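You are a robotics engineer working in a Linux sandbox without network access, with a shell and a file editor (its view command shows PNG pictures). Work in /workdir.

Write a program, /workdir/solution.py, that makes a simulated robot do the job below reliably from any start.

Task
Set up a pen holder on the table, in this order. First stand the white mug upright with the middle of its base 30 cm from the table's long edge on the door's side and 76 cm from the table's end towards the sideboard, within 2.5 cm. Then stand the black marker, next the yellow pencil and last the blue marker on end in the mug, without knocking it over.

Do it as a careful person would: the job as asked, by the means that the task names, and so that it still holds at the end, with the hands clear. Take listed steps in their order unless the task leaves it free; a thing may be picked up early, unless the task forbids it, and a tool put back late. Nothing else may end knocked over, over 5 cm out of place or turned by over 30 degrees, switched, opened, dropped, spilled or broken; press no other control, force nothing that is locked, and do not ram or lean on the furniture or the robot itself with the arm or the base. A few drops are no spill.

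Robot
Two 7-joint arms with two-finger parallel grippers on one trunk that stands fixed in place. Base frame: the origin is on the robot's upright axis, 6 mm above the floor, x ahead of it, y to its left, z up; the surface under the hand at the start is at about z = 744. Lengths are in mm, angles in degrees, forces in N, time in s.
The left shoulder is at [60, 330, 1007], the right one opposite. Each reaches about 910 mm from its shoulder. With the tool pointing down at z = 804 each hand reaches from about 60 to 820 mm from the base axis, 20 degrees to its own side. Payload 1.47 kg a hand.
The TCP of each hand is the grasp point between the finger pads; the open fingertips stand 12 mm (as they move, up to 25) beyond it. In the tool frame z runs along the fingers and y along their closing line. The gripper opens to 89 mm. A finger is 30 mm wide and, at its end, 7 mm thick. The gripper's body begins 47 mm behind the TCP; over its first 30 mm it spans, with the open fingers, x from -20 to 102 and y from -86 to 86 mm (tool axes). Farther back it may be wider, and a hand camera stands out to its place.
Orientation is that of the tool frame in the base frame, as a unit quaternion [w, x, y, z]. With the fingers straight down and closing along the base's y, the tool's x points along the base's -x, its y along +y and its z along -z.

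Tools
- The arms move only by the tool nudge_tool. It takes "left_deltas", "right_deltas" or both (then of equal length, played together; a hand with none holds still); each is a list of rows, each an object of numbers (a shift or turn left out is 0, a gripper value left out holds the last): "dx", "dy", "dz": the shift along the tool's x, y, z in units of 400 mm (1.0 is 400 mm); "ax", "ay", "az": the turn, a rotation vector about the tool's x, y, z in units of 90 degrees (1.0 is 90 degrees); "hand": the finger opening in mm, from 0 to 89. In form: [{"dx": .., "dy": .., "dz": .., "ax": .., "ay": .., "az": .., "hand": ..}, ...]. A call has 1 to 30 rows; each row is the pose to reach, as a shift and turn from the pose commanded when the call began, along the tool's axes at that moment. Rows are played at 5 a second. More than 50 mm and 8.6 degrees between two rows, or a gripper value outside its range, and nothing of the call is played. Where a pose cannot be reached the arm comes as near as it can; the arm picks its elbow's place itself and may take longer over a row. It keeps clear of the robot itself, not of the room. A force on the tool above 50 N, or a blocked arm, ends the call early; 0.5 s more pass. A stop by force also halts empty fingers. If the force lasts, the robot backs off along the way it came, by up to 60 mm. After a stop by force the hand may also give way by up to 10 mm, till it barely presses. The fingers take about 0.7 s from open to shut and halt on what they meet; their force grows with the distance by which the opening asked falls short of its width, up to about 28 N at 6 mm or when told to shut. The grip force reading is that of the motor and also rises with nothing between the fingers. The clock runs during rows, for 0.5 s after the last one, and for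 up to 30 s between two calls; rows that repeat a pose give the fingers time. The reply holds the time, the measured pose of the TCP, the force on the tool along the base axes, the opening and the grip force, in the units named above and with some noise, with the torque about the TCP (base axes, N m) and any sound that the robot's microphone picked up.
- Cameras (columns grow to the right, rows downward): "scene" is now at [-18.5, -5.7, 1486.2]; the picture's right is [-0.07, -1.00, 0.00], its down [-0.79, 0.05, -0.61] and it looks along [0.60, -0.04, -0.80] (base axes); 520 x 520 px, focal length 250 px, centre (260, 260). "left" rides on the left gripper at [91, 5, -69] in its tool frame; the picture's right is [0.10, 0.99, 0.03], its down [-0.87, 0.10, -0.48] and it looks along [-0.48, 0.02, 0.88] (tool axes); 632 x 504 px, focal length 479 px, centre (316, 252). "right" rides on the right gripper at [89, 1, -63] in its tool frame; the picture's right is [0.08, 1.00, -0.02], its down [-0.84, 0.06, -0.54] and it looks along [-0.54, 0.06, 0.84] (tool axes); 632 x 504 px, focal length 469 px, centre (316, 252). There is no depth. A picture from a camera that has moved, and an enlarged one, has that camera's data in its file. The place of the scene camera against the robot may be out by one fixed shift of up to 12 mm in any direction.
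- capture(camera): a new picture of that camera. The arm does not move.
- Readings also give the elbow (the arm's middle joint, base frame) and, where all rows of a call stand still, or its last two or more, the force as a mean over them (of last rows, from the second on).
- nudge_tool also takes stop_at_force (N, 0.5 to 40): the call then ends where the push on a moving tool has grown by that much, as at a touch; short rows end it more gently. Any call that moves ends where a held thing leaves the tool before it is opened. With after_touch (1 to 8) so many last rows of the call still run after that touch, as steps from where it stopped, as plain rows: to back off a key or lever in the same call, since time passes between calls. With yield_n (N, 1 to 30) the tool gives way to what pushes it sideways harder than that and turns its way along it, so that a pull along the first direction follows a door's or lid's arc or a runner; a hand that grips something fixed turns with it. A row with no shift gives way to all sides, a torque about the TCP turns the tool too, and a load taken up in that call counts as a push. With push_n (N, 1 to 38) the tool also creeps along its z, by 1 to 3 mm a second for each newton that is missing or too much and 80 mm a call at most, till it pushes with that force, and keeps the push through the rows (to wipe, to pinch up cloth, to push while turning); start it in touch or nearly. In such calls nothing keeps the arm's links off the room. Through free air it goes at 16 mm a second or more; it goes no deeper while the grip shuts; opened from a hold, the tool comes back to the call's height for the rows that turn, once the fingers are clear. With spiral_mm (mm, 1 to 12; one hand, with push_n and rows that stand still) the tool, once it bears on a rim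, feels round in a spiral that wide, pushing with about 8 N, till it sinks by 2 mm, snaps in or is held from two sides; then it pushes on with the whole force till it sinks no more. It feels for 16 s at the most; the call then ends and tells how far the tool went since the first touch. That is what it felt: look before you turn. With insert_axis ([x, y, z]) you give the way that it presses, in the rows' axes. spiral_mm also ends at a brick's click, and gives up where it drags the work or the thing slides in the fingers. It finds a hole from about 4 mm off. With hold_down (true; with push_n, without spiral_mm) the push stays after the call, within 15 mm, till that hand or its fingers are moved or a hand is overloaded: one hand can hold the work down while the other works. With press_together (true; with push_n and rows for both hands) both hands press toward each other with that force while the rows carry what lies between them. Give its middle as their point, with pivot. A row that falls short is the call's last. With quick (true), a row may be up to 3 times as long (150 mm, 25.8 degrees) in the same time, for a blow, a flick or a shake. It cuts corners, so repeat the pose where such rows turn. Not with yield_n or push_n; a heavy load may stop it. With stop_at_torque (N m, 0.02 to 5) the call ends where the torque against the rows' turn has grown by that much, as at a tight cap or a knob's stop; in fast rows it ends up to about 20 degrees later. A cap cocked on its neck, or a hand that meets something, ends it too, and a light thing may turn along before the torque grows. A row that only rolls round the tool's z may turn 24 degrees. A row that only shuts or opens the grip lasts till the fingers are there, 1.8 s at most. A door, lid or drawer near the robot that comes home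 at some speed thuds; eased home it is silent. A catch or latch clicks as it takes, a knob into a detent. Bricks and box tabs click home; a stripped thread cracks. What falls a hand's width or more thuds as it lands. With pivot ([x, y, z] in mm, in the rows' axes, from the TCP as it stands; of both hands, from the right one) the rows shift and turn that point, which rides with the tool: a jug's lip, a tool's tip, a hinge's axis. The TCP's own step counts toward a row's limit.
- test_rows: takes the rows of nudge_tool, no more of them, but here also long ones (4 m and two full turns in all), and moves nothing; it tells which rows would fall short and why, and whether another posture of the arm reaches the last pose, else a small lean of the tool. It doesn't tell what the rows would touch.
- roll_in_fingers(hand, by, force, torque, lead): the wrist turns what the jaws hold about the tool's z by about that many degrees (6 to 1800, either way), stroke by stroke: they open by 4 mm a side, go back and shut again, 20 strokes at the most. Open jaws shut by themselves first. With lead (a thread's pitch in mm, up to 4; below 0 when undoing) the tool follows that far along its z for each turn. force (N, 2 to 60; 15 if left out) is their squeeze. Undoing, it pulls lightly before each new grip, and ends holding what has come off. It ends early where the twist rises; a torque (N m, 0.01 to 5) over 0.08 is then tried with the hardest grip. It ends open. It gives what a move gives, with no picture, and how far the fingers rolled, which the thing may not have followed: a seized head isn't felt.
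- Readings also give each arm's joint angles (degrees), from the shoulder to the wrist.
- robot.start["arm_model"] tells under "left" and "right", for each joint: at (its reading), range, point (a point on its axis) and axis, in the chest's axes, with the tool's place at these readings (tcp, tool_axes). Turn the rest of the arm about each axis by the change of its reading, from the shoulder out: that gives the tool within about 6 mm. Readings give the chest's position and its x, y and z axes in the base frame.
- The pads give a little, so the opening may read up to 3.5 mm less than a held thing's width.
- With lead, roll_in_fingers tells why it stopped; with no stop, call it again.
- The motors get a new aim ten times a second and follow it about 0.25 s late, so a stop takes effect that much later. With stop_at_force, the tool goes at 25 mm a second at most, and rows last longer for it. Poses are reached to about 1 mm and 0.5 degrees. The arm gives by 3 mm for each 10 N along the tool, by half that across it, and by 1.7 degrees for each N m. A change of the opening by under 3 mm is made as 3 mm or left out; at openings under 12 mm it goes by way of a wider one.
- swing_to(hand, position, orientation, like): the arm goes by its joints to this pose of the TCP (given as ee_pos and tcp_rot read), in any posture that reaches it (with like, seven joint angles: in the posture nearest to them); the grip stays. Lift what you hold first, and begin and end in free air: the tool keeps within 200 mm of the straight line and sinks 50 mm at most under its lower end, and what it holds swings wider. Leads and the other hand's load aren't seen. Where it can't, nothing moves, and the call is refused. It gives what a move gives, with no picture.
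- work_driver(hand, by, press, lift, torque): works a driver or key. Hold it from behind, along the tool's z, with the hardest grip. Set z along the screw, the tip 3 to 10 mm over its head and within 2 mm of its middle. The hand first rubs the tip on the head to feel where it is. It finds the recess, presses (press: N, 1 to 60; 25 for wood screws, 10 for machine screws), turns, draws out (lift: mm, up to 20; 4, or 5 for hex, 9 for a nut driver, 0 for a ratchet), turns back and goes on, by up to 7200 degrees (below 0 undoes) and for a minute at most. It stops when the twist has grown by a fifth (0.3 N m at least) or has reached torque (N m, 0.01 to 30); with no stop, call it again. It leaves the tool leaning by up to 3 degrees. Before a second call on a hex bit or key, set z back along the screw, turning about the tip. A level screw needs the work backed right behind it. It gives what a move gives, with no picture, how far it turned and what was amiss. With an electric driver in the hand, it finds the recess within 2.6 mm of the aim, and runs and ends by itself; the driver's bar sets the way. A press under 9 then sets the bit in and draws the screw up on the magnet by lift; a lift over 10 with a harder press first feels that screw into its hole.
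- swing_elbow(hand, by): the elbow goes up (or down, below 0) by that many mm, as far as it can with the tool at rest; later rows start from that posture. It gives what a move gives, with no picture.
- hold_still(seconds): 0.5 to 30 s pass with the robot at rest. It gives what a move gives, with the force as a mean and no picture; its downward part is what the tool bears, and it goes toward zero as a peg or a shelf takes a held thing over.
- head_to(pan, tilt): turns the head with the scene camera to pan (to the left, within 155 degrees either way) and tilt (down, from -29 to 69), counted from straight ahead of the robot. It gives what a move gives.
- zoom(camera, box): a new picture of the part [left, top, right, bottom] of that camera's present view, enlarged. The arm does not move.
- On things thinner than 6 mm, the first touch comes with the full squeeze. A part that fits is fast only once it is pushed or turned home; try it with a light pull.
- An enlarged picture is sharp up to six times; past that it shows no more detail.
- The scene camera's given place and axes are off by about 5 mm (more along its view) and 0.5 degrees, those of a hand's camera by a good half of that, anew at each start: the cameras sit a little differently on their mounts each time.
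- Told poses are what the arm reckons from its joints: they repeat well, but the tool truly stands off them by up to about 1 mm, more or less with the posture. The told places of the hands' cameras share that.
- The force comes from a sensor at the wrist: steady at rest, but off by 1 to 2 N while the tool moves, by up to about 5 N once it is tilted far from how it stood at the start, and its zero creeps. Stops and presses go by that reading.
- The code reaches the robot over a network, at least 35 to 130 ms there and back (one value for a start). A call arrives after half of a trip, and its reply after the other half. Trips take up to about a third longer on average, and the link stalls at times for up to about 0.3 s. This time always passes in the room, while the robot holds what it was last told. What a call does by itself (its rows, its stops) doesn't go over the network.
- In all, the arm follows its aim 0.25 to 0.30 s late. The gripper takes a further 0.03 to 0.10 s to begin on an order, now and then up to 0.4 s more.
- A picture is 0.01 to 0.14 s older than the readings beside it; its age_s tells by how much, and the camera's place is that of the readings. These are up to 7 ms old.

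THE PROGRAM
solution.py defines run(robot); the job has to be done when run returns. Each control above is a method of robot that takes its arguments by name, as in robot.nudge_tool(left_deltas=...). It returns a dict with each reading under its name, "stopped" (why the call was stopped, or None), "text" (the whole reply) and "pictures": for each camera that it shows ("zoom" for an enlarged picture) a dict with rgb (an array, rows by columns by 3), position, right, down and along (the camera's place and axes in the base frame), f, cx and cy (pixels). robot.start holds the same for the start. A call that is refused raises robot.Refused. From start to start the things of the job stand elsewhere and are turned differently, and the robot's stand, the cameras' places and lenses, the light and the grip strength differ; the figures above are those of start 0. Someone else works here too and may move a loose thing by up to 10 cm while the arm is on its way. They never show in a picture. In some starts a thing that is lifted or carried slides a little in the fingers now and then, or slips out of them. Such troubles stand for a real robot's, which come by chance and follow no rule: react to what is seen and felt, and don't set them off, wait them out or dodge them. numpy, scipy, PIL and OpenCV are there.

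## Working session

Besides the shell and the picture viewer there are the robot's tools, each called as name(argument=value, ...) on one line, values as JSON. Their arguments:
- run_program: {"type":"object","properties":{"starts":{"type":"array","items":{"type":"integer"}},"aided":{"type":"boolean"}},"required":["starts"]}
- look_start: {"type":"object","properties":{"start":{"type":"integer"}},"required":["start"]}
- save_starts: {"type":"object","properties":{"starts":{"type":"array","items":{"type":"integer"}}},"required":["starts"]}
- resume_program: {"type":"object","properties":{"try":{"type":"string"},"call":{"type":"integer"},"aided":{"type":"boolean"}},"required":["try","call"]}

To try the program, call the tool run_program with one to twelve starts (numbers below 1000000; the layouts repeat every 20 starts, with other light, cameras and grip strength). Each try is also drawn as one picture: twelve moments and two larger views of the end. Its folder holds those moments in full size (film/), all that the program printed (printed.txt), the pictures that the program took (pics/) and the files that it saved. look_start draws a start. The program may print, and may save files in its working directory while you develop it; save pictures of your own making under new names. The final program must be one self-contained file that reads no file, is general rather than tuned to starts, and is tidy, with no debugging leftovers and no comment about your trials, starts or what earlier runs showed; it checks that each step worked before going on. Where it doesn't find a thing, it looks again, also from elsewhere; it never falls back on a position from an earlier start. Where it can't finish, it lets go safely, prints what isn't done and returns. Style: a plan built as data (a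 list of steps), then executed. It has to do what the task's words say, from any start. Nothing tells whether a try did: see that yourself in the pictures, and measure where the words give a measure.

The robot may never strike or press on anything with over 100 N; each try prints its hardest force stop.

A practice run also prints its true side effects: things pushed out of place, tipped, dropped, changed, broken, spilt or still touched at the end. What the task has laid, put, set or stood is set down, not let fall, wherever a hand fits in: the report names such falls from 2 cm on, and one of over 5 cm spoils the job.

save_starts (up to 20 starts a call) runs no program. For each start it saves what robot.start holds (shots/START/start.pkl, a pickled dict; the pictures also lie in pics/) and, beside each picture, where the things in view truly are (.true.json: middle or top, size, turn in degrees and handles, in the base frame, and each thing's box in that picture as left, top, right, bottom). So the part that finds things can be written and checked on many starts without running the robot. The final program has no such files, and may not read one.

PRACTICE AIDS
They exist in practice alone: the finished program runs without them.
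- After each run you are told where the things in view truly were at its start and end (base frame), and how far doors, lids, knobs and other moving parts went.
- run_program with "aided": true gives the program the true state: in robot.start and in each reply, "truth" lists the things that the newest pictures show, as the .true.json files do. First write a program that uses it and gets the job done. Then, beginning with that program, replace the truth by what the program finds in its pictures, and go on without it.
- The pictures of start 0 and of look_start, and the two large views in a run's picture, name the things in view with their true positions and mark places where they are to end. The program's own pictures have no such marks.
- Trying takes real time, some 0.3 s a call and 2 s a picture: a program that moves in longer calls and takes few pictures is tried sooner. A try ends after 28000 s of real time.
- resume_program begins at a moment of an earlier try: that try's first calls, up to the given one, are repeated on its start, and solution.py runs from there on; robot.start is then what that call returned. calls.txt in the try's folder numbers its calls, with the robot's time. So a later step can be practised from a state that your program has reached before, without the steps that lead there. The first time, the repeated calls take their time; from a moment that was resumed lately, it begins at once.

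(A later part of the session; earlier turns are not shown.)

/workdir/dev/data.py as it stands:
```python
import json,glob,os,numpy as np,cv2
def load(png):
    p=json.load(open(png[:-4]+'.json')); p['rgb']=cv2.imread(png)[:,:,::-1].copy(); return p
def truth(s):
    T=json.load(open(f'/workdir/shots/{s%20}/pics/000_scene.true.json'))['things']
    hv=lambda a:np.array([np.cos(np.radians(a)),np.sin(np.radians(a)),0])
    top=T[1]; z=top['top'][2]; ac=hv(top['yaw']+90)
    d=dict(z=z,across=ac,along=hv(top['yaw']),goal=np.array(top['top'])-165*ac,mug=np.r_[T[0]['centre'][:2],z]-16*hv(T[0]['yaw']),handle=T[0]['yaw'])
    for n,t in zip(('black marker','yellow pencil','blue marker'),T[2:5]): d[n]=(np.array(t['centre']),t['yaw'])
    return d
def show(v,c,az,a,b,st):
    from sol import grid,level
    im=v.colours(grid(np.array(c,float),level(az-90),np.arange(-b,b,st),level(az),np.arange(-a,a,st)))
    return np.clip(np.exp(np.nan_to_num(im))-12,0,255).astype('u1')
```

```bash
cd /workdir && cat parts/2_arm.py parts/3_scene.py
```

```text
# ---------------------------------------------------------------- the robot

FINGERTIP = 25.0
TOUCH_FORCE = 3.0


class Setback(Exception):
    """A step did not go as planned; it may be tried again."""


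def tool_axes(heading, slant):
    """Fingers down, then raised by `slant` towards `heading`; the camera is on that side."""
    ahead, (cos, sin, _) = level(heading), level(slant)
    x, z = cos * ahead + sin * UP, sin * ahead - cos * UP
    return np.column_stack([x, np.cross(z, x), z])


class Chain:
    """The kinematics of one arm."""

    LEVER = 300.0

    def __init__(self, start, name):
        model = start["arm_model"][name]
        chest, chest_axes = np.array(start["chest position"]), np.array(start["chest axes"])
        self.rest = np.array(model["at"])
        self.points = np.array(model["point"]) @ chest_axes + chest
        self.axes = unit(np.array(model["axis"]) @ chest_axes)
        self.tcp = np.array(model["tcp"]) @ chest_axes + chest
        self.tool = Rotation.from_matrix((np.array(model["tool_axes"]) @ chest_axes).T).as_matrix()
        self.low, self.high = (np.array(model["range"]) + [8, -8]).T
        # The elbow stays a little bent, and the wrist does not fold the camera onto the forearm.
        self.low[3], self.low[5], self.high[5] = 18, -40, 140

    def forward(self, joints):
        """The tool's place and axes, and each joint's point and axis."""
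        rotation, shift = np.eye(3), np.zeros(3)
        points, axes = np.zeros((7, 3)), np.zeros((7, 3))
        for i in range(7):
            points[i], axes[i] = rotation @ self.points[i] + shift, rotation @ self.axes[i]
            rotation = rotation @ turn(self.axes[i], joints[i] - self.rest[i])
            shift = points[i] - rotation @ self.points[i]
        return rotation @ self.tcp + shift, rotation @ self.tool, points, axes

    def solve(self, place, tool, seed):
        """Joint angles near `seed` for a pose, with the upper arm hardly twisted; or None."""
        joints = np.array(seed, float)
        for _ in range(40):
            at, turned, points, axes = self.forward(joints)
            error = np.r_[place - at, self.LEVER * cv2.Rodrigues(tool @ turned.T)[0].ravel()]
            jacobian = np.vstack([np.cross(axes, at - points).T, self.LEVER * axes.T])
            pull = np.clip(joints, self.low, self.high) - joints
            stiffness = np.where(pull != 0, 3600.0, 0.0)
            pull[2], stiffness[2] = -joints[2], 16.0
            change = np.degrees(np.linalg.solve(
                jacobian.T @ jacobian + np.diag(stiffness + 4 + 0.3 * error @ error),
                jacobian.T @ error + stiffness * np.radians(pull)))
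            if abs(change).max() < 0.1:
                break
            joints += change * min(1.0, 20 / abs(change).max())
        in_range = (joints > self.low - 3).all() and (joints < self.high + 3).all()
        return joints if in_range and norm(error) < 2 else None

    def postures(self, place, tool):
        """The distinct elbow-up postures that reach a pose."""
        to_wrist = place - 240 * tool[:, 2] - self.points[0]
        found = []
        for forearm_twist in (0, 90, -90) if norm(to_wrist) < 730 else ():
            seed = np.array([azimuth_of(to_wrist) * np.sign(self.axes[0, 2]), 10, 0, 100,
                             forearm_twist, 55, 0])
            _, turned, _, axes = self.forward(seed)
            seed[6] = azimuth_of([turned[:, 1] @ tool[:, 1], np.cross(turned[:, 1], tool[:, 1]) @ axes[6]])
            joints = self.solve(place, tool, seed)
            if joints is not None and all(abs(joints - other).max() > 10 for other in found):
                found.append(joints)
        return found

    @staticmethod
    def strain(joints):
        """How awkward a posture is: twisted, stretched, with a straight wrist or near a limit."""
        _, _, upper, elbow, forearm, wrist, roll = joints
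        excess = [abs(upper), 45 - elbow, elbow - 160, abs(forearm) - 115, 20 - wrist, abs(roll) - 115]
        return 0.2 * np.maximum(excess, 0).sum()


class Link:
    """Passes calls on to the robot and keeps its newest readings."""

    def __init__(self, robot):
        self.robot = robot
        self.readings = dict(robot.start)

    def call(self, control, **arguments):
        try:
            reply = getattr(self.robot, control)(**arguments)
        except self.robot.Refused as refusal:
            raise Setback(f"{control} was refused: {refusal}") from refusal
        self.readings.update(reply)
        return reply


class Hand:
    """One arm with its gripper and camera."""

    def __init__(self, link, name):
        self.link, self.name = link, name
        self.side = 1 if name == "left" else -1
        self.chain = Chain(link.readings, name)
        self.load = None
        view = View(link.readings["pictures"][name])
        self.lens = self.axes.T @ (view.position - self.place)
        self.lens_axes = Rotation.from_matrix(self.axes.T @ view.axes.T).as_matrix()
        self.lens_error = np.zeros(3)

    def reading(self, what):
        return np.array(self.link.readings[f"{self.name}_{what}"], float)

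    @property
    def place(self):
        return self.reading("ee_pos")

    @property
    def axes(self):
        return Rotation.from_quat(np.roll(self.reading("tcp_rot"), -1)).as_matrix()

    @property
    def joints(self):
        return self.reading("joint angles")

    @property
    def opening(self):
        return float(self.reading("gripper_width"))

    def move(self, control, **arguments):
        """Makes a move and sees that the load is still held; tells whether it was stopped."""
        stopped = self.link.call(control, **arguments)["stopped"]
        if self.load is not None and self.opening < 2:
            name, self.load = self.load.name, None
            raise Setback(f"the {name} has slipped out of the fingers")
        return bool(stopped)

    def glide(self, place, axes=None, step=25.0, stop_at_force=None, opening=None):
        """Moves the tool in a straight line by `step` a row; tells whether it was stopped."""
        shift = self.axes.T @ (place - self.place)
        twist = np.zeros(3)
        if axes is not None:
            twist = Rotation.from_matrix(self.axes.T @ axes).as_rotvec(degrees=True)
        count = int(np.clip(np.ceil(max(norm(shift) / step, norm(twist) / 5)), 1, 30))
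        whole = np.r_[shift / 400, twist / 90]
        rows = []
        for share in np.arange(1, count + 1) / count:
            rows.append(dict(zip(("dx", "dy", "dz", "ax", "ay", "az"), (share * whole).tolist())))
            if opening is not None:
                rows[-1]["hand"] = float(self.opening + share * (opening - self.opening))
        guard = {} if stop_at_force is None else {"stop_at_force": stop_at_force}
        return self.move("nudge_tool", **{f"{self.name}_deltas": rows}, **guard)

    def swing(self, joints):
        place, axes, _, _ = self.chain.forward(joints)
        orientation = np.roll(Rotation.from_matrix(axes).as_quat(), 1)
        return self.move("swing_to", hand=self.name, position=place.tolist(),
                         orientation=orientation.tolist(), like=joints.tolist())

    def grip(self, opening):
        if abs(opening - self.opening) > 2:
            self.link.call("nudge_tool", **{f"{self.name}_deltas": [{"hand": float(opening)}] * 3})

    def take(self, load, width):
        """Shuts the fingers on a load that should hold them about `width` apart."""
        before = self.opening
        self.grip(0)
        if abs(self.opening - width) > 4.5:
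            if self.opening > 2:
                self.grip(before)
            raise Setback(f"the fingers did not get hold of the {load.name}")
        self.load = load

    def let_go(self, opening):
        self.grip(opening)
        self.load = None

    def in_base(self, points):
        return self.place + np.asarray(points) @ self.axes.T

    def in_tool(self, points):
        return (np.asarray(points) - self.place) @ self.axes

    def look(self):
        """A picture from the hand's camera, with the fingers blanked."""
        view = View(self.link.call("capture", camera=self.name)["pictures"][self.name])
        view.position += self.axes @ self.lens_error
        profile = [(-1, FINGERTIP + 2), (9, FINGERTIP + 2), (34, -12), (44, -45), (-1, -45)]
        for side in (1, -1):
            view.hide(self.in_base([(x, side * (self.opening / 2 + y), z)
                                    for y, z in profile for x in (-18, 18)]))
        return view

    def body(self, joints, opening, load=None):
        """Balls (x, y, z, radius) that fill the fingers, the hand, the arm and the load."""
        place, axes, points, _ = self.chain.forward(joints)
        finger = [(x, 3.5, z, 4) for x in (-11, 0, 11) for z in (21, 12)]
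        finger += [(-7, 8, -2, 9), (7, 8, -2, 9), (0, 18, -20, 17), (0, 25, -45, 20)]
        balls = [(x, side * (opening / 2 + y), z, r) for x, y, z, r in finger for side in (1, -1)]
        balls += [(0, 20, -82, 36), (0, -20, -82, 36), (0, 0, -125, 44), (0, 0, -175, 44),
                  (0, 0, -235, 55), (60, 0, -115, 25), (*(self.lens - 12 * self.lens_axes[:, 2]), 27)]
        balls = np.array(balls if load is None else [*balls, *load.balls()], float)
        balls[:, :3] = place + balls[:, :3] @ axes.T
        forearm = np.c_[np.linspace(points[3], points[5], 5), np.full(5, 70.0)]
        return np.vstack([balls, forearm])


@dataclass
class Load:
    """What a hand holds: a round thing whose `ends` are its foot and its top in the tool's frame."""
    name: str
    ends: np.ndarray
    radius: float

    @property
    def slant(self):
        """The tool's slant at which the load lies level."""
        x, _, z = self.ends[0] - self.ends[1]
        return np.degrees(np.arctan2(z, x))

    def balls(self):
        foot, top = self.ends
        inset = self.radius * unit(top - foot)
        return np.c_[np.linspace(foot + inset, top - inset, 16), np.full(16, self.radius)]


# ---------------------------------------------------------------- the workplace

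class Clutter:
    """A map of where the table is not bare."""

    CELL = 3.0

    def __init__(self, corner, across):
        self.cells = grid(corner, across, np.arange(12.0, 600.0, self.CELL),
                          np.cross(UP, across), np.arange(30.0, 1480.0, self.CELL))
        self.covered = np.zeros(self.cells.shape[:2], bool)

    def update(self, view):
        colours = view.colours(self.cells)
        seen = np.isfinite(colours[..., 0])
        if seen.any():
            unlike_wood = colours - np.median(colours[seen], axis=0)
            thing = (unlike_wood @ PALENESS > 0.62) | (unlike_wood @ BLUENESS > 0.7)
            self.covered[seen] = ndimage.binary_opening(thing, np.ones((2, 2)))[seen]

    def erase(self, start, end, radius):
        along = np.clip((self.cells - start) @ (end - start) / max(norm(end - start) ** 2, 1), 0, 1)
        self.covered &= norm((self.cells - start - along[..., None] * (end - start))[..., :2]) > radius

    def posts(self):
        """Upright posts (x, y, top, radius) over the clutter; wider things are taken as taller."""
        depth = ndimage.distance_transform_edt(self.covered) * self.CELL
        spine = self.covered & (depth > ndimage.maximum_filter(depth, 3) - 0.9 * self.CELL)
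        radius = depth[spine]
        height = np.interp(radius, [0, 18, 50], [0, 32, 130])
        return np.c_[self.cells[spine] + np.outer(height, UP), radius]


def gap(balls, posts):
    """The least distance between any of the balls and any of the posts."""
    beside = norm(balls[:, None, :2] - posts[None, :, :2]) - posts[:, 3]
    above = balls[:, None, 2] - posts[:, 2]
    distance = np.hypot(np.maximum(beside, 0), np.maximum(above, 0)) + np.maximum(beside, above).clip(max=0)
    return (distance - balls[:, 3:]).min(initial=np.inf)


class Workplace:
    """The robot, what it knows of the table, and its ways to move and look about there."""

    def __init__(self, robot):
        self.link = Link(robot)
        self.hands = self.left, self.right = Hand(self.link, "left"), Hand(self.link, "right")
        self.table_z = TABLE_HEIGHT_ABOUT
        self.goal = self.across = self.clutter = None
        self.measured = False
        self.head_error = np.zeros(3)
        self.mug = self.handle = None
        self.lying = {}  # the poses of the pens on the table
        self.standing = {}  # the feet and tops of the pens in the mug, counted from its base
        self.lifted = set()
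        self.failed_grips = Counter()

    def on_table(self, x, y):
        return np.array([x, y, self.table_z], float)

    def beside_goal(self, beyond, to_left):
        return self.goal + beyond * self.across + to_left * np.cross(UP, self.across)

    def handle_posts(self):
        reaches = () if self.mug is None or self.handle is None else (50, 59, 68)
        posts = [(*(self.mug + MUG_HEIGHT * UP + reach * level(self.handle)), 8) for reach in reaches]
        return np.reshape(posts, (-1, 4))

    def mug_posts(self):
        rays = () if self.mug is None else level(np.arange(0, 360, 10))
        posts = [(*(self.mug + MUG_HEIGHT * UP + (MUG_INNER + MUG_OUTER) / 2 * ray), 3) for ray in rays]
        return np.vstack([*posts, self.handle_posts()])

    def pen_posts(self):
        posts = [np.c_[self.mug + np.linspace(foot, top, 16), np.full(16, pen.radius)]
                 for pen, (foot, top) in self.standing.items() if self.mug is not None]
        return np.vstack([np.zeros((0, 4)), *posts])

    def clutter_posts(self):
        return np.zeros((0, 4)) if self.clutter is None else self.clutter.posts()

    def posts(self):
        return np.vstack([self.clutter_posts(), self.mug_posts(), self.pen_posts()])

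    def headroom(self, hand, joints, posts):
        balls = hand.body(joints, hand.opening, hand.load)
        return min(gap(balls, posts), (balls[:, 2] - balls[:, 3]).min() - self.table_z)

    def route(self, hand, target):
        """Postures that lead to `target` along the lowest way that keeps clear of everything."""
        start, posts = hand.joints, self.posts()
        here, there = hand.chain.forward(start)[0], hand.chain.forward(target)[0]
        wanted = min(35, self.headroom(hand, start, posts) - 4, self.headroom(hand, target, posts) - 4)
        legs = int(max(abs(target - start).max() / 70, norm(there - here) / 330)) + 1
        best, best_room = None, -np.inf
        for lift in (0, 40, 80, 120, 160, 200, 240, 290, 350):
            lowest = min(here[2], there[2]) + lift
            stops = [start]
            for share in np.linspace(0, 1, legs + 1):
                joints, place = start + share * (target - start), here + share * (there - here)
                if 0 < share < 1 or place[2] < lowest - 5:
                    raised = hand.chain.solve(at_height(place, max(place[2], lowest)),
                                              hand.chain.forward(joints)[1], joints)
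                    stops.append(joints if raised is None else raised)
            stops.append(target)
            room = min(self.headroom(hand, joints, posts) for one, other in zip(stops, stops[1:])
                       for joints in np.linspace(one, other, 9)[1:])
            if room > best_room:
                best, best_room = stops[1:], room
            if room >= wanted:
                break
        DEBUG.append(("route", hand.name, lift, legs, wanted, best_room))
        if best_room < min(wanted, 0):
            raise Setback(f"the {hand.name} arm has no clear way")
        return best

    def travel(self, hand, target):
        for joints in self.route(hand, target):
            if abs(joints - hand.joints).max() > 1 and hand.swing(joints):
                raise Setback(f"the {hand.name} arm was stopped on its way")

    def go_to(self, hand, place, axes):
        postures = hand.chain.postures(place, axes)
        if not postures:
            raise Setback(f"a place is out of the {hand.name} arm's reach")
        self.travel(hand, min(postures, key=Chain.strain))

    def park(self, *hands):
        """Takes arms to their own sides, out of the other's way and of the head camera's view."""
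        for hand in hands:
            place = self.on_table(280, 600 * hand.side) + 310 * UP
            if norm(place - hand.place) > 40:
                self.go_to(hand, place, tool_axes(50 * hand.side, 0))

    def other(self, hand):
        return self.left if hand is self.right else self.right

    def nearest_hand(self, point):
        return self.left if point[1] > 0 else self.right

    def look_at(self, hand, point, height=330.0, twist=0.0):
        """A picture of a point of the table from above it, or as nearly so as the arm reaches."""
        self.park(self.other(hand))
        outward = azimuth_of(point - hand.chain.points[0])
        for shortfall in (0, 60, 120, 180, 260):
            lens = point + height * UP - shortfall * level(outward)
            along = unit(point - 0.14 * height * level(outward) - lens)
            right = unit(np.cross(along, level(outward)))
            axes = turn(UP, twist) @ np.column_stack([right, np.cross(along, right), along]) @ hand.lens_axes.T
            if hand.chain.postures(lens - axes @ hand.lens, axes):
                break
        self.go_to(hand, lens - axes @ hand.lens, axes)
        hand.grip(89)
        return hand.look()

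    def head_views(self, points, width):
        """Enlarged pictures of the head camera, each showing about `width` round a point."""
        whole = View(self.link.call("capture", camera="scene")["pictures"]["scene"])
        size, views = whole.image.shape[0], []
        for point in points:
            half = whole.focal * width / 2 / ((point - whole.position) @ whole.axes[2])
            middle = np.clip(whole.pixels(point), half, size - half)
            box = np.r_[middle - half, middle + half].astype(int).tolist()
            views.append(View(self.link.call("zoom", camera="scene", box=box)["pictures"]["zoom"]))
            views[-1].position += self.head_error
        return views

    def head_view_of_mug(self):
        return self.head_views([self.mug + 120 * UP], 330)[0]

    def note_clutter(self, view):
        """Maps what a view shows on the table, but for the mug, whose shape is known."""
        view = copy.deepcopy(view)
        if self.mug is not None:
            ring = level(np.arange(0, 360, 30))
            reach = MUG_OUTER + 6 if self.handle is not None else HANDLE_REACH + 10
            view.hide(np.vstack([self.mug + reach * ring + z * UP for z in (0, MUG_HEIGHT)]))
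            for *top, radius in np.vstack([self.mug_posts(), self.pen_posts()]):
                view.hide(np.vstack([at_height(top, z) + (radius + 8) * ring for z in (self.table_z, top[2])]))
        self.clutter.update(view)

    def overview(self):
        """The head camera's views of the table with the arms aside, each with its middle."""
        self.park(*self.hands)
        points = [self.beside_goal(-70, offset) for offset in (0, 370, -370)]
        return list(zip(self.head_views(points, 680), points))

    def search(self, name, find):
        """Looks over the table for a thing: by the head camera, and failing that by the hands'."""
        found = first_find(find, self.overview())
        if found is None:
            points = (self.beside_goal(*at) for at in product((-170, 60), (0, 260, 500, -260, -500)))
            found = first_find(find, ((self.look_at(self.nearest_hand(point), point, 420), point)
                                      for point in points))
        if found is None:
            raise Setback(f"the {name} is not to be seen")
        return found

    def bare_spot(self, hand, around, spread, room, posts, easy_reach=640):
        """The point near `around` within easy reach that has most room, of which `room` is enough."""
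        span = np.linspace(-spread, spread, 15)
        spots = grid(around, self.across, span, np.cross(UP, self.across), span).reshape(-1, 3)

        def merit(spot):
            from_edge = FROM_EDGE + (spot - self.goal) @ self.across
            reach = norm((spot - hand.chain.points[0])[:2])
            return (min(gap(np.r_[spot, 0][None], posts), from_edge, room)
                    - abs(reach - np.clip(reach, 380, easy_reach)) - 0.05 * norm(spot - around))

        return max(spots, key=merit)


def first_find(find, sights):
    """What `find` gives in the first of the views, each with its middle, that shows the thing."""
    finds = (find(view, middle, 300) for view, middle in sights)
    return next((found for found in finds if found is not None), None)
```

```bash
cd /workdir && cat parts/4_steps.py parts/5_plan.py
```

```text
# ---------------------------------------------------------------- the table

def calibrate_camera(work, hand):
    """Finds how far a hand's camera sits off its told place, from two views half a turn apart."""
    point = work.on_table(520, 170 * hand.side)
    first = work.look_at(hand, point, 300, twist=90)
    axes = hand.axes
    shift = picture_shift(first, work.look_at(hand, point, 300, twist=-90), point)
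    if shift is not None:
        hand.lens_error += axes.T @ shift / 2


def adopt_corner(work, views):
    found = find_table_corner(views, work.table_z)
    if found is None:
        return False
    corner, work.across = found
    work.goal = corner + FROM_EDGE * work.across + FROM_END * np.cross(UP, work.across)
    work.clutter = Clutter(corner, work.across)
    return True


def find_edges(work, views):
    """Finds the table's corner in the views, adding views from elsewhere if need be."""
    spare_points = [(400, -300), (500, -850), (480, -600), (400, 300)]
    while not adopt_corner(work, views):
        if not spare_points:
            raise Setback("the table's edges are not to be seen")
        point = work.on_table(*spare_points.pop(0))
        views.append(work.look_at(work.nearest_hand(point), point, 420))


def feel_table(work, hand):
    """Finds the table's height by touching a bare spot with the fingertips."""
    around = work.beside_goal(-130, 0)
    work.note_clutter(work.look_at(hand, around, 420))
    spot = work.bare_spot(hand, around, 90, 130, work.posts()) + FINGERTIP * UP
    axes = tool_axes(azimuth_of(spot - hand.chain.points[0]), 0)
    hand.grip(20)
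    work.go_to(hand, spot + 100 * UP, axes)
    if (hand.glide(spot + TABLE_HEIGHT_SPREAD * UP, axes, stop_at_force=TOUCH_FORCE + 1)
            or not hand.glide(spot - TABLE_HEIGHT_SPREAD * UP, axes, 1.5, TOUCH_FORCE + 1)):
        raise Setback("the table was not felt at a likely height")
    work.table_z = hand.place[2] - FINGERTIP
    hand.glide(spot + 100 * UP, axes)


def measure_table(work):
    """Finds the table's height, its near edge and its right end, and so the mug's place."""
    work.link.call("head_to", pan=0, tilt=52)
    views = []
    for hand, y in ((work.left, 40), (work.right, -720)):
        calibrate_camera(work, hand)
        views.append(work.look_at(hand, work.on_table(430, y), 420))
    find_edges(work, views)
    feel_table(work, work.nearest_hand(work.goal))
    find_edges(work, views)
    work.measured = True


def table_is_measured(work):
    return work.measured


# ---------------------------------------------------------------- taking stock

def look_at_mug(work):
    """Measures the mug from above, where it was last known to be; gives the view or None."""
    for _ in range(3):
        expected = work.mug
        hand = min(work.hands, key=lambda hand: norm(hand.place - expected))
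        view = work.look_at(hand, expected)
        work.mug = find_mug(view, expected, 150)
        if work.mug is None:
            break
        if norm(work.mug - expected) < 35:
            work.handle = find_handle(view, work.mug)
            return view
    work.mug = work.handle = None
    return None


def locate_mug(work):
    """Measures the mug, searching for it if need be; gives its views from above and from the head."""
    from_above = None if work.mug is None else look_at_mug(work)
    if from_above is None:
        work.mug = work.search("mug", find_mug)
        from_above = look_at_mug(work)
    if from_above is None:
        raise Setback("the mug is not where it was seen")
    work.park(*work.hands)
    from_head = work.head_view_of_mug()
    seen = find_mug(from_head, work.mug, 40)
    if seen is not None and norm(work.head_error + work.mug - seen) < 35:
        work.head_error += work.mug - seen
        from_head.position += work.mug - seen
    DEBUG.append(("inmug", from_above, from_head, work.mug, work.head_error, seen is not None))
    return from_above, from_head


def take_stock(work):
    """Finds out where the mug is, which pens are in it, and what lies on the table."""
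    mug_views = locate_mug(work)
    sights = work.overview()
    for pen in PENS:
        lying = first_find(partial(find_pen, pen), sights)
        standing = find_standing_pen(mug_views, work.mug, pen) if pen in work.lifted else None
        signs = (pen in work.standing, standing is not None, lying is None)
        DEBUG.append(("signs", pen.name, signs, lying))
        work.lying.pop(pen, None)
        if sum(signs) < 2:
            work.standing.pop(pen, None)
            if lying is not None:
                work.lying[pen] = lying
        elif standing is not None:
            work.standing[pen] = standing - work.mug
    work.clutter.erase(work.mug, work.mug, MUG_OUTER + 15)
    for view in [view for view, _ in sights[::-1]] + [mug_views[0]]:
        work.note_clutter(view)


# ---------------------------------------------------------------- picking up and laying down pens

# The centre of the rounded fingertip corner that is lowest in a slanted grip, and its radius.
FINGER_CORNER = np.array([-13.0, 0.0, FINGERTIP - 2])
CORNER_RADIUS = 2.5
GRIP_FROM_END = 22.0


@dataclass(frozen=True)
class PenGrip:
    """A way to pinch a lying pen. The end on the camera's side is to become its foot."""
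    pen: Pen
    hand: Hand
    head_is_foot: bool
    from_top: float
    slant: float
    roll: float

    @property
    def opening(self):
        return 2 * self.pen.radius + (10 if self.roll else 18)

    @property
    def depth(self):
        """How far the fingertips get past the pen's axis before they touch the table."""
        cos, sin, _ = level(abs(self.roll))
        return (self.pen.radius - (self.opening / 2 + 7) * sin) / cos

    @property
    def fit_for_mug(self):
        """Any other grip only serves to lay the pen somewhere handier."""
        return self.from_top == GRIP_FROM_END and self.slant > 10 and self.depth > 3.5

    @property
    def drawback(self):
        return 0.4 * abs(self.slant - 27) + 0.8 * abs(self.roll) + (0 if self.fit_for_mug else 22)

    def pose(self, lying):
        """The tool's place and axes for the pinch, and the direction it comes from."""
        to_foot = lying.to_head if self.head_is_foot else -lying.to_head
        rolled = turn(to_foot, self.roll)
        axes = rolled @ tool_axes(azimuth_of(to_foot), self.slant)
        corner = (lying.middle - to_foot * (self.pen.length / 2 - self.from_top)
                  - (self.depth - CORNER_RADIUS) * rolled @ UP)
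        return corner - axes @ FINGER_CORNER, axes, rolled @ UP


def plan_pen_grip(work, pen, lying):
    """The best grip for a lying pen, and the posture above it."""
    work.clutter.erase(*lying.ends(pen), pen.radius + 9)
    posts = work.posts()
    grips = [PenGrip(pen, *choice) for choice in product(
        work.hands, (True, False), (GRIP_FROM_END, pen.length / 2, pen.length - GRIP_FROM_END),
        (3, 15, 27, 40, 52), (0, 7, -7, 14, -14))]
    best, best_merit = None, -np.inf
    for grip in sorted((grip for grip in grips if grip.depth > 1.7), key=lambda grip: grip.drawback):
        if best_merit > 30 - grip.drawback:
            break
        hand = grip.hand
        place, axes, back = grip.pose(lying)
        for pick in hand.chain.postures(place, axes):
            above = hand.chain.solve(place + 100 * back, axes, pick)
            if above is None:
                continue
            room = gap(hand.body(pick, grip.opening), posts)
            merit = (min(room, 20) + 2 * min(room, 5) - max(Chain.strain(pick), Chain.strain(above))
                     - grip.drawback - 15 * work.failed_grips[grip] + 0.01 * min(hand.side * place[1], 0))
            if merit > best_merit:
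                best, best_merit = (grip, above), merit
                DEBUG.append(("pengrip", hand.name, 1 if grip.head_is_foot else -1, grip.from_top, grip.slant, grip.roll, room, merit, pick.round()))
    if best is None:
        raise Setback(f"the {pen.name} is out of reach")
    return best


def locate_pen(work, pen):
    """Measures a lying pen from above, searching for it if need be."""
    lying = work.lying.get(pen) or work.search(pen.name, partial(find_pen, pen))
    grip, _ = plan_pen_grip(work, pen, lying)
    for _ in range(3):
        expected = at_height(lying.middle, work.table_z)
        view = work.look_at(grip.hand, expected, 360)
        lying = find_pen(pen, view, expected, 140)
        if lying is None:
            break
        if norm(lying.middle - expected) < 50:
            work.note_clutter(view)
            return lying
    raise Setback(f"the {pen.name} is not where it was seen")


def pick_pen(work, pen):
    """Lifts a pen off the table; gives the grip."""
    lying = locate_pen(work, pen)
    grip, above = plan_pen_grip(work, pen, lying)
    hand = grip.hand
    work.park(work.other(hand))
    hand.grip(grip.opening)
    work.travel(hand, above)
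    work.failed_grips[grip] += 1
    for height in (30, 10):
        lying = track_pen(hand.look(), pen, lying)
        if lying is None:
            raise Setback(f"the {pen.name} is no longer where it was seen")
        place, axes, back = grip.pose(lying)
        if hand.glide(place + height * back, axes, 5.0, TOUCH_FORCE):
            raise Setback(f"the hand met something above the {pen.name}")
    hand.glide(place - 4 * back, axes, 1.2, TOUCH_FORCE)
    DEBUG.append(("touch", hand.place - place))
    if hand.place[2] > place[2] + 3.5:
        raise Setback(f"the fingers did not get down beside the {pen.name}")
    ends = hand.in_tool(lying.ends(pen)) * [1, 0, 1]
    hand.take(Load(pen.name, ends[::-1] if grip.head_is_foot else ends, pen.radius), 2 * pen.radius)
    work.lifted.add(pen)
    hand.glide(place + 45 * UP, axes, 10.0)
    work.failed_grips.clear()
    return grip


def leave_edge(work, hand):
    """Brings a pen that was lying near the table's edge further over the table before it is raised."""
    from_edge = FROM_EDGE + ((hand.in_base(hand.load.ends) - work.goal) @ work.across).min()
    inward = hand.chain.solve(hand.place + (110 - from_edge) * work.across, hand.axes, hand.joints)
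    if from_edge < 90 and inward is not None and work.headroom(hand, inward, work.posts()) > 25:
        work.travel(hand, inward)


def lay_pen(work, hand):
    """Lays the held pen on a bare spot, pointing the way that suits this arm."""
    load = hand.load
    posts = np.vstack([work.posts(), [*(work.goal + MUG_HEIGHT * UP), MUG_OUTER]])
    spot = work.bare_spot(hand, work.beside_goal(-150, 170 * hand.side), 210, 115, posts)
    heading = azimuth_of(spot - hand.chain.points[0])
    axes = tool_axes(heading, load.slant)
    place = spot + load.radius * UP - axes @ load.ends.mean(axis=0)
    work.go_to(hand, place + np.clip(hand.place[2] - place[2], 45, 170) * UP, axes)
    hand.glide(place - 6 * UP, axes, 2.0, TOUCH_FORCE)
    # A pen that has swung in the fingers lands on its foot, and is then turned flat about that.
    height = hand.place[2] - place[2]
    if height > 10:
        arm = max(norm(load.ends[0] - FINGER_CORNER), height)
        over_foot = place + np.sqrt(arm ** 2 - height ** 2) * level(heading)
        for z in np.array([0.7, 0.35, 0]) * height:
            hand.glide(over_foot - np.sqrt(arm ** 2 - z ** 2) * level(heading) + z * UP, axes, 4.0, 10.0)
    hand.let_go(2 * load.radius + 14)
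    hand.glide(hand.place + 80 * UP, step=12.0)


# ---------------------------------------------------------------- the mug

MUG_OPENING = 32.0
RIM_WIDTH = 10.0
# A mug that is pinched at its rim hangs a little askew, with its base this far towards the pinch.
MUG_SKEW = 7.0


def plan_mug_grip(work):
    """A pinch of the rim that suits both places: hand, posture above it, pose, and the turn."""
    clutter = work.clutter_posts()
    around_mug = np.vstack([clutter, work.handle_posts(), work.pen_posts()])
    height = (170 if work.standing else 70) * UP
    best, best_merit = None, -np.inf
    for hand, bearing, side, slant in product(work.hands, range(-60, 61, 20), (90, -90), (12, 24, 36)):
        heading = azimuth_of(work.mug - hand.chain.points[0]) + bearing
        axes = tool_axes(heading, slant)
        offset = (MUG_LIP - 1) * level(heading + side) + (MUG_HEIGHT - 12) * UP - 8 * axes[:, 2]
        picks = hand.chain.postures(work.mug + offset, axes)
        if not picks:
            continue
        pick = min(picks, key=Chain.strain)
        above = hand.chain.solve(work.mug + offset + height, axes, pick)
        room = gap(hand.body(pick, MUG_OPENING), around_mug)
        for twist in (0, 25, -25) if above is not None else ():
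            spin = turn(UP, twist)
            put = hand.chain.solve(work.goal + spin @ offset, spin @ axes, pick)
            if put is None:
                continue
            handle = work.goal + (HANDLE_REACH - 10) * level(work.handle + twist) + 40 * UP
            balls = np.vstack([hand.body(put, MUG_OPENING), [*handle, 10]])
            merit = (min(room, 20) + min(gap(balls, clutter), 20) - Chain.strain(pick) - Chain.strain(put)
                     - 0.15 * abs(slant - 22) - 0.03 * abs(twist) - 0.02 * abs(bearing))
            if merit > best_merit:
                best, best_merit = (hand, above, offset, axes, spin), merit
                DEBUG.append(("muggrip", hand.name, bearing, side, slant, twist, room, merit))
    if best is None:
        raise Setback("the mug is out of reach")
    return best


def plan_mug_way(work, spin):
    """A point to carry the mug by, and the height that this way needs."""
    posts = work.clutter_posts()
    handle = level(work.handle) * (HANDLE_REACH - 12)
    sideways = unit(np.cross(UP, work.goal - work.mug))
    ways = []
    for detour in range(-150, 151, 30):
        via = (work.mug + work.goal) / 2 + detour * sideways
        if detour and (work.goal - via) @ work.across > FROM_EDGE - 90:
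            continue
        track = np.vstack([np.linspace(work.mug, via, 12), np.linspace(via, work.goal, 12)])
        height = 0.0
        for offset, radius in ((0, MUG_OUTER), (handle, 12), (spin @ handle, 12)):
            beside = norm((track + offset)[:, None, :2] - posts[None, :, :2]).min(axis=0) - posts[:, 3]
            height = max(height, (posts[beside < radius + 10, 2] - work.table_z).max(initial=0))
        ways.append((height + 0.05 * abs(detour), via, max(30.0, height + 18)))
    return min(ways, key=lambda way: way[0])[1:]


def set_mug_down(work, hand):
    """Lowers the mug until it stands, lets go of it and takes the fingers out."""
    work.mug = at_height(hand.in_base(hand.load.ends[0]), work.table_z)
    place = work.mug - hand.axes @ hand.load.ends[0]
    if not hand.glide(place + 12 * UP, None, 3.0, TOUCH_FORCE):
        hand.glide(place - 12 * UP, None, 1.5, TOUCH_FORCE)
    hand.let_go(MUG_OPENING)
    hand.glide(hand.place + (170 if work.standing else 70) * UP, step=15.0)


def move_mug(work):
    hand, above, offset, axes, spin = plan_mug_grip(work)
    via, height = plan_mug_way(work, spin)
    DEBUG.append(("mugway", via, height))
    work.park(work.other(hand))
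    hand.grip(MUG_OPENING)
    work.travel(hand, above)
    for place in (work.mug + offset + 48 * UP, work.mug + offset):
        if mug_has_moved(hand.look(), work.mug):
            raise Setback("the mug is no longer where it was seen")
        if hand.glide(place, axes, 4.0, TOUCH_FORCE):
            raise Setback("the fingers met something at the mug's rim")
    offset = offset - MUG_SKEW * level(azimuth_of(offset))
    unladen = hand.reading("contact_force")[2]
    hand.take(Load("mug", np.array([-offset, MUG_HEIGHT * UP - offset]) @ axes, MUG_OUTER), RIM_WIDTH)
    hand.glide(work.mug + offset + height * UP, axes, 8.0)
    for point, turned in ((via, np.eye(3)), (work.goal, spin)):
        drags = hand.reading("contact_force")[2] > unladen + 0.5
        if drags or hand.glide(point + turned @ offset + height * UP, turned @ axes, 8.0, TOUCH_FORCE + 2):
            raise Setback("the mug does not hang free")
    set_mug_down(work, hand)


def place_mug(work):
    """Stands the mug on its place, or first clears away a pen that lies there."""
    if work.mug is None:
        raise Setback("the mug has not been found")
    for pen, lying in work.lying.items():
        if norm(np.linspace(*lying.ends(pen), 20) - work.goal).min() < MUG_OUTER + pen.radius + 8:
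            lay_pen(work, pick_pen(work, pen).hand)
            return
    move_mug(work)


def mug_is_placed(work):
    """With pens in it, the mug is not moved for the last few millimetres."""
    return work.mug is not None and norm(work.mug - work.goal) < (16 if work.standing else 9)


# ---------------------------------------------------------------- standing pens in the mug

RIM_GAP = 3.0
ABOVE_MUG = 110.0


def insertion_pose(work, pen, load, heading, lane):
    """The tool's pose when the pen stands on the mug's floor and leans towards the rim at `lane`."""
    from_middle = MUG_INNER - pen.radius - RIM_GAP - (MUG_HEIGHT - MUG_FLOOR) * np.tan(np.radians(pen.lean))
    axes = turn(level(lane + 90), pen.lean) @ tool_axes(heading + 180, load.slant - 90)
    return work.mug + from_middle * level(lane) + MUG_FLOOR * UP - axes @ load.ends[0], axes


def plan_insertion(work, hand, pen):
    """The hand's heading, the pen's lane, and the posture above the mug.

    The hand comes from its own side, where it does not hide the pen from the head camera.
    """
    clutter, mug, pens = work.clutter_posts(), work.mug_posts(), work.pen_posts()
    opening = 2 * pen.radius + 22
    best, best_merit = None, -np.inf
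    for heading in -hand.side * np.arange(45, 106, 15):
        seeds = hand.chain.postures(*insertion_pose(work, pen, hand.load, heading, heading + 180))
        for seed, lane in product(seeds, range(0, 360, 30)):
            place, axes = insertion_pose(work, pen, hand.load, heading, lane)
            down = hand.chain.solve(place, axes, seed)
            above = None if down is None else hand.chain.solve(place + ABOVE_MUG * UP, axes, down)
            if above is None:
                continue
            body = hand.body(down, opening)
            rooms = np.array([gap(body, clutter), gap(body, mug) + 8, (body[:, 2] - body[:, 3]).min() - work.table_z,
                              gap(hand.body(down, opening, hand.load), pens)])
            merit = (np.minimum(rooms, 14).sum() + 2 * np.minimum(rooms, 5).sum()
                     + 6 * max(level(pen.lanes) @ level(lane)) - 0.1 * abs(abs(heading) - 88)
                     - max(Chain.strain(down), Chain.strain(above)))
            if merit > best_merit:
                best, best_merit = (heading, lane, above), merit
                DEBUG.append(("insert", heading, lane, rooms, merit, down.round()))
    if best is None:
        raise Setback(f"the {pen.name} cannot be turned upright over the mug")
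    return best


def watch_mug(work, hand):
    """The head camera's view of the mug with the gripper blanked, if the mug is still there."""
    view = work.head_view_of_mug()
    view.hide(hand.in_base(list(product((-30, 30), (-52, 52), (-45, -260)))))
    if mug_has_moved(view, work.mug):
        raise Setback("the mug is no longer where it was seen")
    return view


def lean_on_rim(hand, lane):
    """Opens the fingers gradually, so that the pen sinks against the rim, and draws them back."""
    _, closing, forward = hand.axes.T
    hand.let_go(max(hand.opening + 4, 12.5))
    hand.glide(hand.place + 6 * (level(lane) @ closing) * closing, step=1.3, opening=hand.opening + 15)
    back = -level(azimuth_of(forward))
    hand.glide(hand.place + 45 * back + 20 * UP, step=8.0)
    hand.glide(hand.place + 20 * back + 80 * UP)


def insert_pen(work, hand, pen):
    heading, lane, above = plan_insertion(work, hand, pen)
    leave_edge(work, hand)
    work.travel(hand, above)
    foot, top = ends = hand.in_base(hand.load.ends)
    view = watch_mug(work, hand)
    DEBUG.append(("above", view))
    ends = find_held_pen(view, work.mug, pen, top + GRIP_FROM_END * unit(foot - top), hand.axes[:, 1], ends)
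    if ends is None:
        raise Setback(f"the {pen.name} has shifted in the fingers")
    hand.load.ends = hand.in_tool(ends)
    place, axes = insertion_pose(work, pen, hand.load, heading, lane)
    hand.glide(place + (ABOVE_MUG - 10) * UP, axes, 6.0)
    touched = hand.glide(place + 10 * UP, axes, 3.0, 2.0) or hand.glide(place - 12 * UP, axes, 1.2, 2.0)
    DEBUG.append(("floor", hand.place - place))
    if not touched or hand.place[2] > place[2] + 18:
        raise Setback(f"the {pen.name} did not come down on the mug's floor")
    watch_mug(work, hand)
    work.standing[pen] = hand.in_base(hand.load.ends) - work.mug
    lean_on_rim(hand, lane)


def stand_pen(work, pen):
    """Stands a pen in the mug, or first lays it somewhere handier."""
    grip = pick_pen(work, pen)
    if grip.fit_for_mug:
        insert_pen(work, grip.hand, pen)
    else:
        lay_pen(work, grip.hand)


def pen_is_standing(work, pen):
    return pen in work.standing


# ---------------------------------------------------------------- after a setback

def free_hands(work):
    """Puts down what the hands still hold, on bare table, and raises them."""
    for hand in work.hands:
        if hand.load is not None and hand.load.name == "mug":
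            base = at_height(hand.in_base(hand.load.ends[0]), work.table_z)
            spot = work.bare_spot(hand, base, 100, MUG_OUTER + 10, work.clutter_posts(), easy_reach=900)
            hand.glide(hand.place + spot - base, None, 8.0, 8.0)
            set_mug_down(work, hand)
        near_mug = work.mug is not None and norm((hand.place - work.mug)[:2]) < 120
        height = work.table_z + (260 if near_mug else 130)
        if hand.place[2] < height:
            hand.glide(at_height(hand.place, height), step=10.0)
        if hand.load is not None:
            lay_pen(work, hand)


def withdraw(work):
    free_hands(work)
    work.park(*work.hands)


# ---------------------------------------------------------------- the plan

@dataclass(frozen=True)
class Step:
    aim: str
    action: Callable
    is_done: Callable
    arguments: tuple = ()
    tries: int = 8


PLAN = [
    Step("measure the table", measure_table, table_is_measured, tries=3),
    Step("stand the mug on its place", place_mug, mug_is_placed),
    Step("stand the black marker in the mug", stand_pen, pen_is_standing, (BLACK_MARKER,)),
    Step("stand the yellow pencil in the mug", stand_pen, pen_is_standing, (PENCIL,)),
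    Step("stand the blue marker in the mug", stand_pen, pen_is_standing, (BLUE_MARKER,)),
]


def attempt(action, work, *arguments):
    """Runs an action; tells whether it went through without a setback."""
    try:
        action(work, *arguments)
        return True
    except Setback as setback:
        print(f"Setback: {setback}.")
        return False


def open_steps(work):
    return [step for step in PLAN if not step.is_done(work, *step.arguments)]


def run(robot):
    """Works on the first step that is not done, and takes stock after each try."""
    work = Workplace(robot)
    tried = Counter()
    while (to_do := open_steps(work)) and tried[to_do[0]] < to_do[0].tries:
        step = to_do[0]
        tried[step] += 1
        if not attempt(step.action, work, *step.arguments):
            if not any(attempt(free_hands, work) for _ in range(3)):
                break
        if work.measured:
            attempt(take_stock, work)
    attempt(withdraw, work)
    print("Not done: " + "; ".join(step.aim for step in to_do) if to_do else "The pen holder is set up.")
```

```bash
cd /workdir && cat dev/tail.py dev/build.sh dev/lg.sh dev/vw.py dev/sumr.py; ls runs | tail -12
```

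```text
# ---- development logging
import pickle, time as _time
np.set_printoptions(precision=1, suppress=True)
_log=open('log.txt','w',buffering=1); _G={'views':[]}
def _f(x):
    return f'{x:.2f}' if isinstance(x,(float,np.floating)) else ('view%d'%x.n if isinstance(x,View) else str(x))
class _D:
    def append(s,x): _log.write('  '+' '.join(_f(v) for v in x)+'\n')
    def __getitem__(s,k): return (0,)
DEBUG=_D()
_print=print
def print(*a): _print(*a); _log.write('!! '+' '.join(map(str,a))+'\n')
_call=Link.call
def _c(self,control,**a):
    r=_call(self,control,**a)
    h=a.get('hand') or ('left' if 'left_deltas' in a else 'right' if 'right_deltas' in a else None)
    _G['n']=_G.get('n',0)+1
    s=f"{_G['n']} t{self.readings['time']} {control} "
    if h:
        s+=f"{h} {r[h+'_ee_pos']} w{r[h+'_gripper_width']} F{r[h+'_contact_force']} q{np.round(r[h+'_joint angles'])}"
        if 'like' in a and abs(np.array(a['like'])-r[h+'_joint angles']).max()>15: s+=f" POSTURE wanted {np.round(a['like'])}"
    if r['stopped']: s+=' STOP '+('touch' if 'as much as was asked' in r['stopped'] else r['stopped'])
    for k in r:
        if 'sound' in k or 'heard' in k or 'reach' in k: s+=f' NOTE {k}: {r[k]}'
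    tr=[t for t in r.get('truth',[]) if t['name'] in('enamel mug','pencil','marker pen')]
    for cam,p in r.get('pictures',{}).items():
        w=_G['work']; s+=f" {cam} view{len(_G['views'])}"
        _G['views'].append(dict(cam=cam,pic={**p,'rgb':cv2.imencode('.png',p['rgb'])[1]},truth=tr,z=w.table_z,mug=w.mug,goal=w.goal,across=w.across,call=_G['n'],standing={k.name:v for k,v in w.standing.items() if isinstance(v,(list,tuple,np.ndarray))},loads={h.name:h.load and dict(vars(h.load)) for h in w.hands},read={k:v for k,v in self.readings.items() if k.startswith(('left_','right_'))}))
        if tr: s+=' TRUE '+' '.join(f"{t['name'][:3]}{[int(v) for v in t['centre']]}y{t['yaw']:.0f}h{t['foot_top_z'][1]-t['foot_top_z'][0]:.0f}" for t in tr)
    _log.write(s+'\n'); return r
Link.call=_c
_vi=View.__init__
def _v(s,p): _vi(s,p); s.n=len(_G['views'])-1
View.__init__=_v
_wi=Workplace.__init__
def _w(s,r): _G['work']=s; _wi(s,r)
Workplace.__init__=_w
_run=run
def run(robot):
    try: _run(robot)
    finally:
        w=_G['work']; _log.write(f'END goal {w.goal} mug {w.mug} cpu {_time.process_time():.0f}\n')
        pickle.dump(_G['views'],open('views.pkl','wb'))
#!/bin/bash
# build.sh [tail]: final program has DEBUG lines stripped; a dev build keeps them and appends the tail
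cd /workdir
(cat parts/*.py; echo; echo "DEBUG=[]") > dev/sol.py
if [ -n "$1" ]; then cat dev/sol.py "$@" > solution.py; else cat parts/*.py | grep -v 'DEBUG\.append' > solution.py; fi
#!/bin/bash
# lg.sh run from to : compact log between call numbers
awk -v a=$2 -v b=$3 '/^[0-9]+ t/{n=$1} n>=a&&n<=b' /workdir/runs/$1/log.txt | grep -v -E '^  (bar|cap|mug |pencil|muggrip|pengrip|insert|best|route)' | sed -E 's/ q\[[^]]*\]//; s/nudge_tool/N/; s/swing_to/S/; s/, /,/g' | cut -c1-200
import sys,pickle,cv2,numpy as np,glob
sys.path.insert(0,'/workdir/dev')
from mont import mont
def views(run):
    d=glob.glob(f'/workdir/runs/{run}*')[0] if '/' not in run else run
    V=pickle.load(open(d+'/views.pkl','rb'))
    for v in V: v['pic']['rgb']=cv2.imdecode(v['pic']['rgb'],1)
    return V
if __name__=='__main__':
    V=views(sys.argv[1]); ks=[int(k) for k in sys.argv[4:]]
    mont([V[k]['pic']['rgb'] for k in ks],'/tmp/v.png',int(sys.argv[2]),float(sys.argv[3]),[str(k) for k in ks])
import sys,glob,pickle,re,json,numpy as np
sys.path.insert(0,'/workdir/dev')
from data import truth
np.set_printoptions(precision=1,suppress=True)
hv=lambda a:np.array([np.cos(np.radians(a)),np.sin(np.radians(a)),0])
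for d in sorted(sum((glob.glob(f'/workdir/runs/{a}*') for a in sys.argv[1:]),[]),key=lambda d:(d[:18],int(d.split('start')[1]))):
    V=pickle.load(open(d+'/views.pkl','rb')); L=open(d+'/log.txt').read(); out=[]; errs=[]
    for k in re.findall(r'inmug view(\d+)',L):
        v=V[int(k)]; m=[t for t in v['truth'] if t['name']=='enamel mug']
        if not m: continue
        m=m[0]; ax=np.array(m['centre'])-16*hv(m['yaw']); errs.append(np.hypot(*(V[int(k)+1]['mug']-ax)[:2])); s=''
        for t in v['truth']:
            if t is not m and t['centre'][2]>v['z']+30:
                c=np.array(t['centre'])-ax; s+=f"{t['name'][0]}{t['foot_top_z'][1]-t['foot_top_z'][0]:.0f}@{np.degrees(np.arctan2(c[1],c[0])):.0f} "
        if s and (not out or s!=out[-1]): out.append(s)
    ins=[]
    for l in L.split('\n'):
        if l.startswith('  insert'): last=l.split()[1]+'/'+l.split()[2]
        if l.startswith('  heldfit'): ins.append(last+' a'+l.split('[[')[1].split(',')[0]+' s'+'/'.join(l.split()[-2:]).replace('0.',''))
        if l.startswith('  floor'): ins[-1]+=' f'+l.strip(' ]').split()[-1]
    odd=[m for m in re.findall(r'signs (\w+) \w+ \((.*?)\)',L) if m[1] not in('True, True, True','False, False, False')]
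    print(d.split('/')[-1],f"mugerr{max(errs,default=0):.1f}",'| '.join(out),'\n     ',' | '.join(ins),[a[:3]+''.join(w[0] for w in b.split()) for a,b in odd] or '', 'POSTURE'*('POSTURE' in L))
011_start18
011_start19
011_start8
011_start9
012_start11
012_start15
012_start16
012_start17
012_start18
012_start19
012_start6
012_start9
```

```bash
cd /workdir && grep -n -E 'signs|!!' runs/012_start11/log.txt | cut -c1-220 | head -30; grep -n POSTURE runs/012_start9/log.txt | cut -c1-300
```

```text
89:  signs black marker (False, False, False) PenPose(middle=array([475.2,  54.5, 755.5]), to_head=array([-0.1, -1. , -0. ]))
104:  signs yellow pencil (False, False, False) PenPose(middle=array([504.7, 211.8, 750.5]), to_head=array([ 0.9, -0.4, -0. ]))
114:  signs blue marker (False, False, False) PenPose(middle=array([ 487.6, -132.9,  755.5]), to_head=array([-0.2,  1. ,  0. ]))
173:  signs black marker (False, False, False) PenPose(middle=array([474.1,  54.5, 755.5]), to_head=array([-0.1, -1. , -0. ]))
189:  signs yellow pencil (False, False, False) PenPose(middle=array([502.8, 210.6, 750.5]), to_head=array([ 0.9, -0.4, -0. ]))
199:  signs blue marker (False, False, False) PenPose(middle=array([ 486.4, -132.9,  755.5]), to_head=array([-0.2,  1. ,  0. ]))
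216:!! Setback: the mug is no longer where it was seen.
254:  signs black marker (False, False, False) PenPose(middle=array([474.4,  56. , 755.5]), to_head=array([-0.1, -1. , -0. ]))
270:  signs yellow pencil (False, False, False) PenPose(middle=array([503.1, 211.9, 750.5]), to_head=array([ 0.9, -0.4, -0. ]))
280:  signs blue marker (False, False, False) PenPose(middle=array([ 486.7, -131.6,  755.5]), to_head=array([-0.2,  1. ,  0. ]))
305:!! Setback: the mug does not hang free.
341:  signs black marker (False, False, False) PenPose(middle=array([473.8,  54. , 755.5]), to_head=array([-0.1, -1. , -0. ]))
358:  signs yellow pencil (False, False, False) PenPose(middle=array([503.3, 211. , 750.5]), to_head=array([ 0.9, -0.4, -0. ]))
368:  signs blue marker (False, False, False) PenPose(middle=array([ 486.1, -133.5,  755.5]), to_head=array([-0.2,  1. ,  0. ]))
429:  signs black marker (False, False, False) PenPose(middle=array([474. ,  54.5, 755.5]), to_head=array([-0.1, -1. , -0. ]))
444:  signs yellow pencil (False, False, False) PenPose(middle=array([502.7, 210.4, 750.5]), to_head=array([ 0.9, -0.4, -0. ]))
454:  signs blue marker (False, False, False) PenPose(middle=array([ 486.3, -133.2,  755.5]), to_head=array([-0.2,  1. ,  0. ]))
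549:  signs black marker (True, True, False) PenPose(middle=array([ 723.9, -113.8,  755.5]), to_head=array([ 1. , -0.1, -0. ]))
565:  signs yellow pencil (False, False, False) PenPose(middle=array([502.3, 211.2, 750.5]), to_head=array([ 0.9, -0.4, -0. ]))
575:  signs blue marker (False, False, False) PenPose(middle=array([ 485.7, -132.4,  755.5]), to_head=array([-0.2,  1. ,  0. ]))
592:!! Setback: the yellow pencil is not where it was seen.
622:  signs black marker (True, True, False) PenPose(middle=array([ 723.4, -113.8,  755.5]), to_head=array([ 1. , -0.1, -0. ]))
639:  signs yellow pencil (False, False, False) PenPose(middle=array([501.9, 211.1, 750.5]), to_head=array([ 0.9, -0.4, -0. ]))
649:  signs blue marker (False, False, False) PenPose(middle=array([ 485.6, -132.4,  755.5]), to_head=array([-0.2,  1. ,  0. ]))
666:!! Setback: the yellow pencil is not where it was seen.
696:  signs black marker (True, True, False) PenPose(middle=array([ 723.9, -114.1,  755.5]), to_head=array([ 1. , -0.1, -0. ]))
712:  signs yellow pencil (False, False, False) PenPose(middle=array([502.4, 210.9, 750.5]), to_head=array([ 0.9, -0.4, -0. ]))
722:  signs blue marker (False, False, False) PenPose(middle=array([ 485.8, -132.9,  755.5]), to_head=array([-0.2,  1. ,  0. ]))
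739:!! Setback: the yellow pencil is not where it was seen.
769:  signs black marker (True, True, False) PenPose(middle=array([ 724. , -113.5,  755.5]), to_head=array([ 1. , -0.1, -0. ]))
531:179 t278.6 swing_to left [565.4, -117.0, 848.4] w0.0 F[1.6, 2.6, -0.7] q[ 33.  72.   6.  25.  16.  95. -83.] POSTURE wanted [ 27.  57.   0.  50.  34.  85. -63.] STOP stopped (left hand): the held thing left the tool; the commanded pose is now the measured one
```

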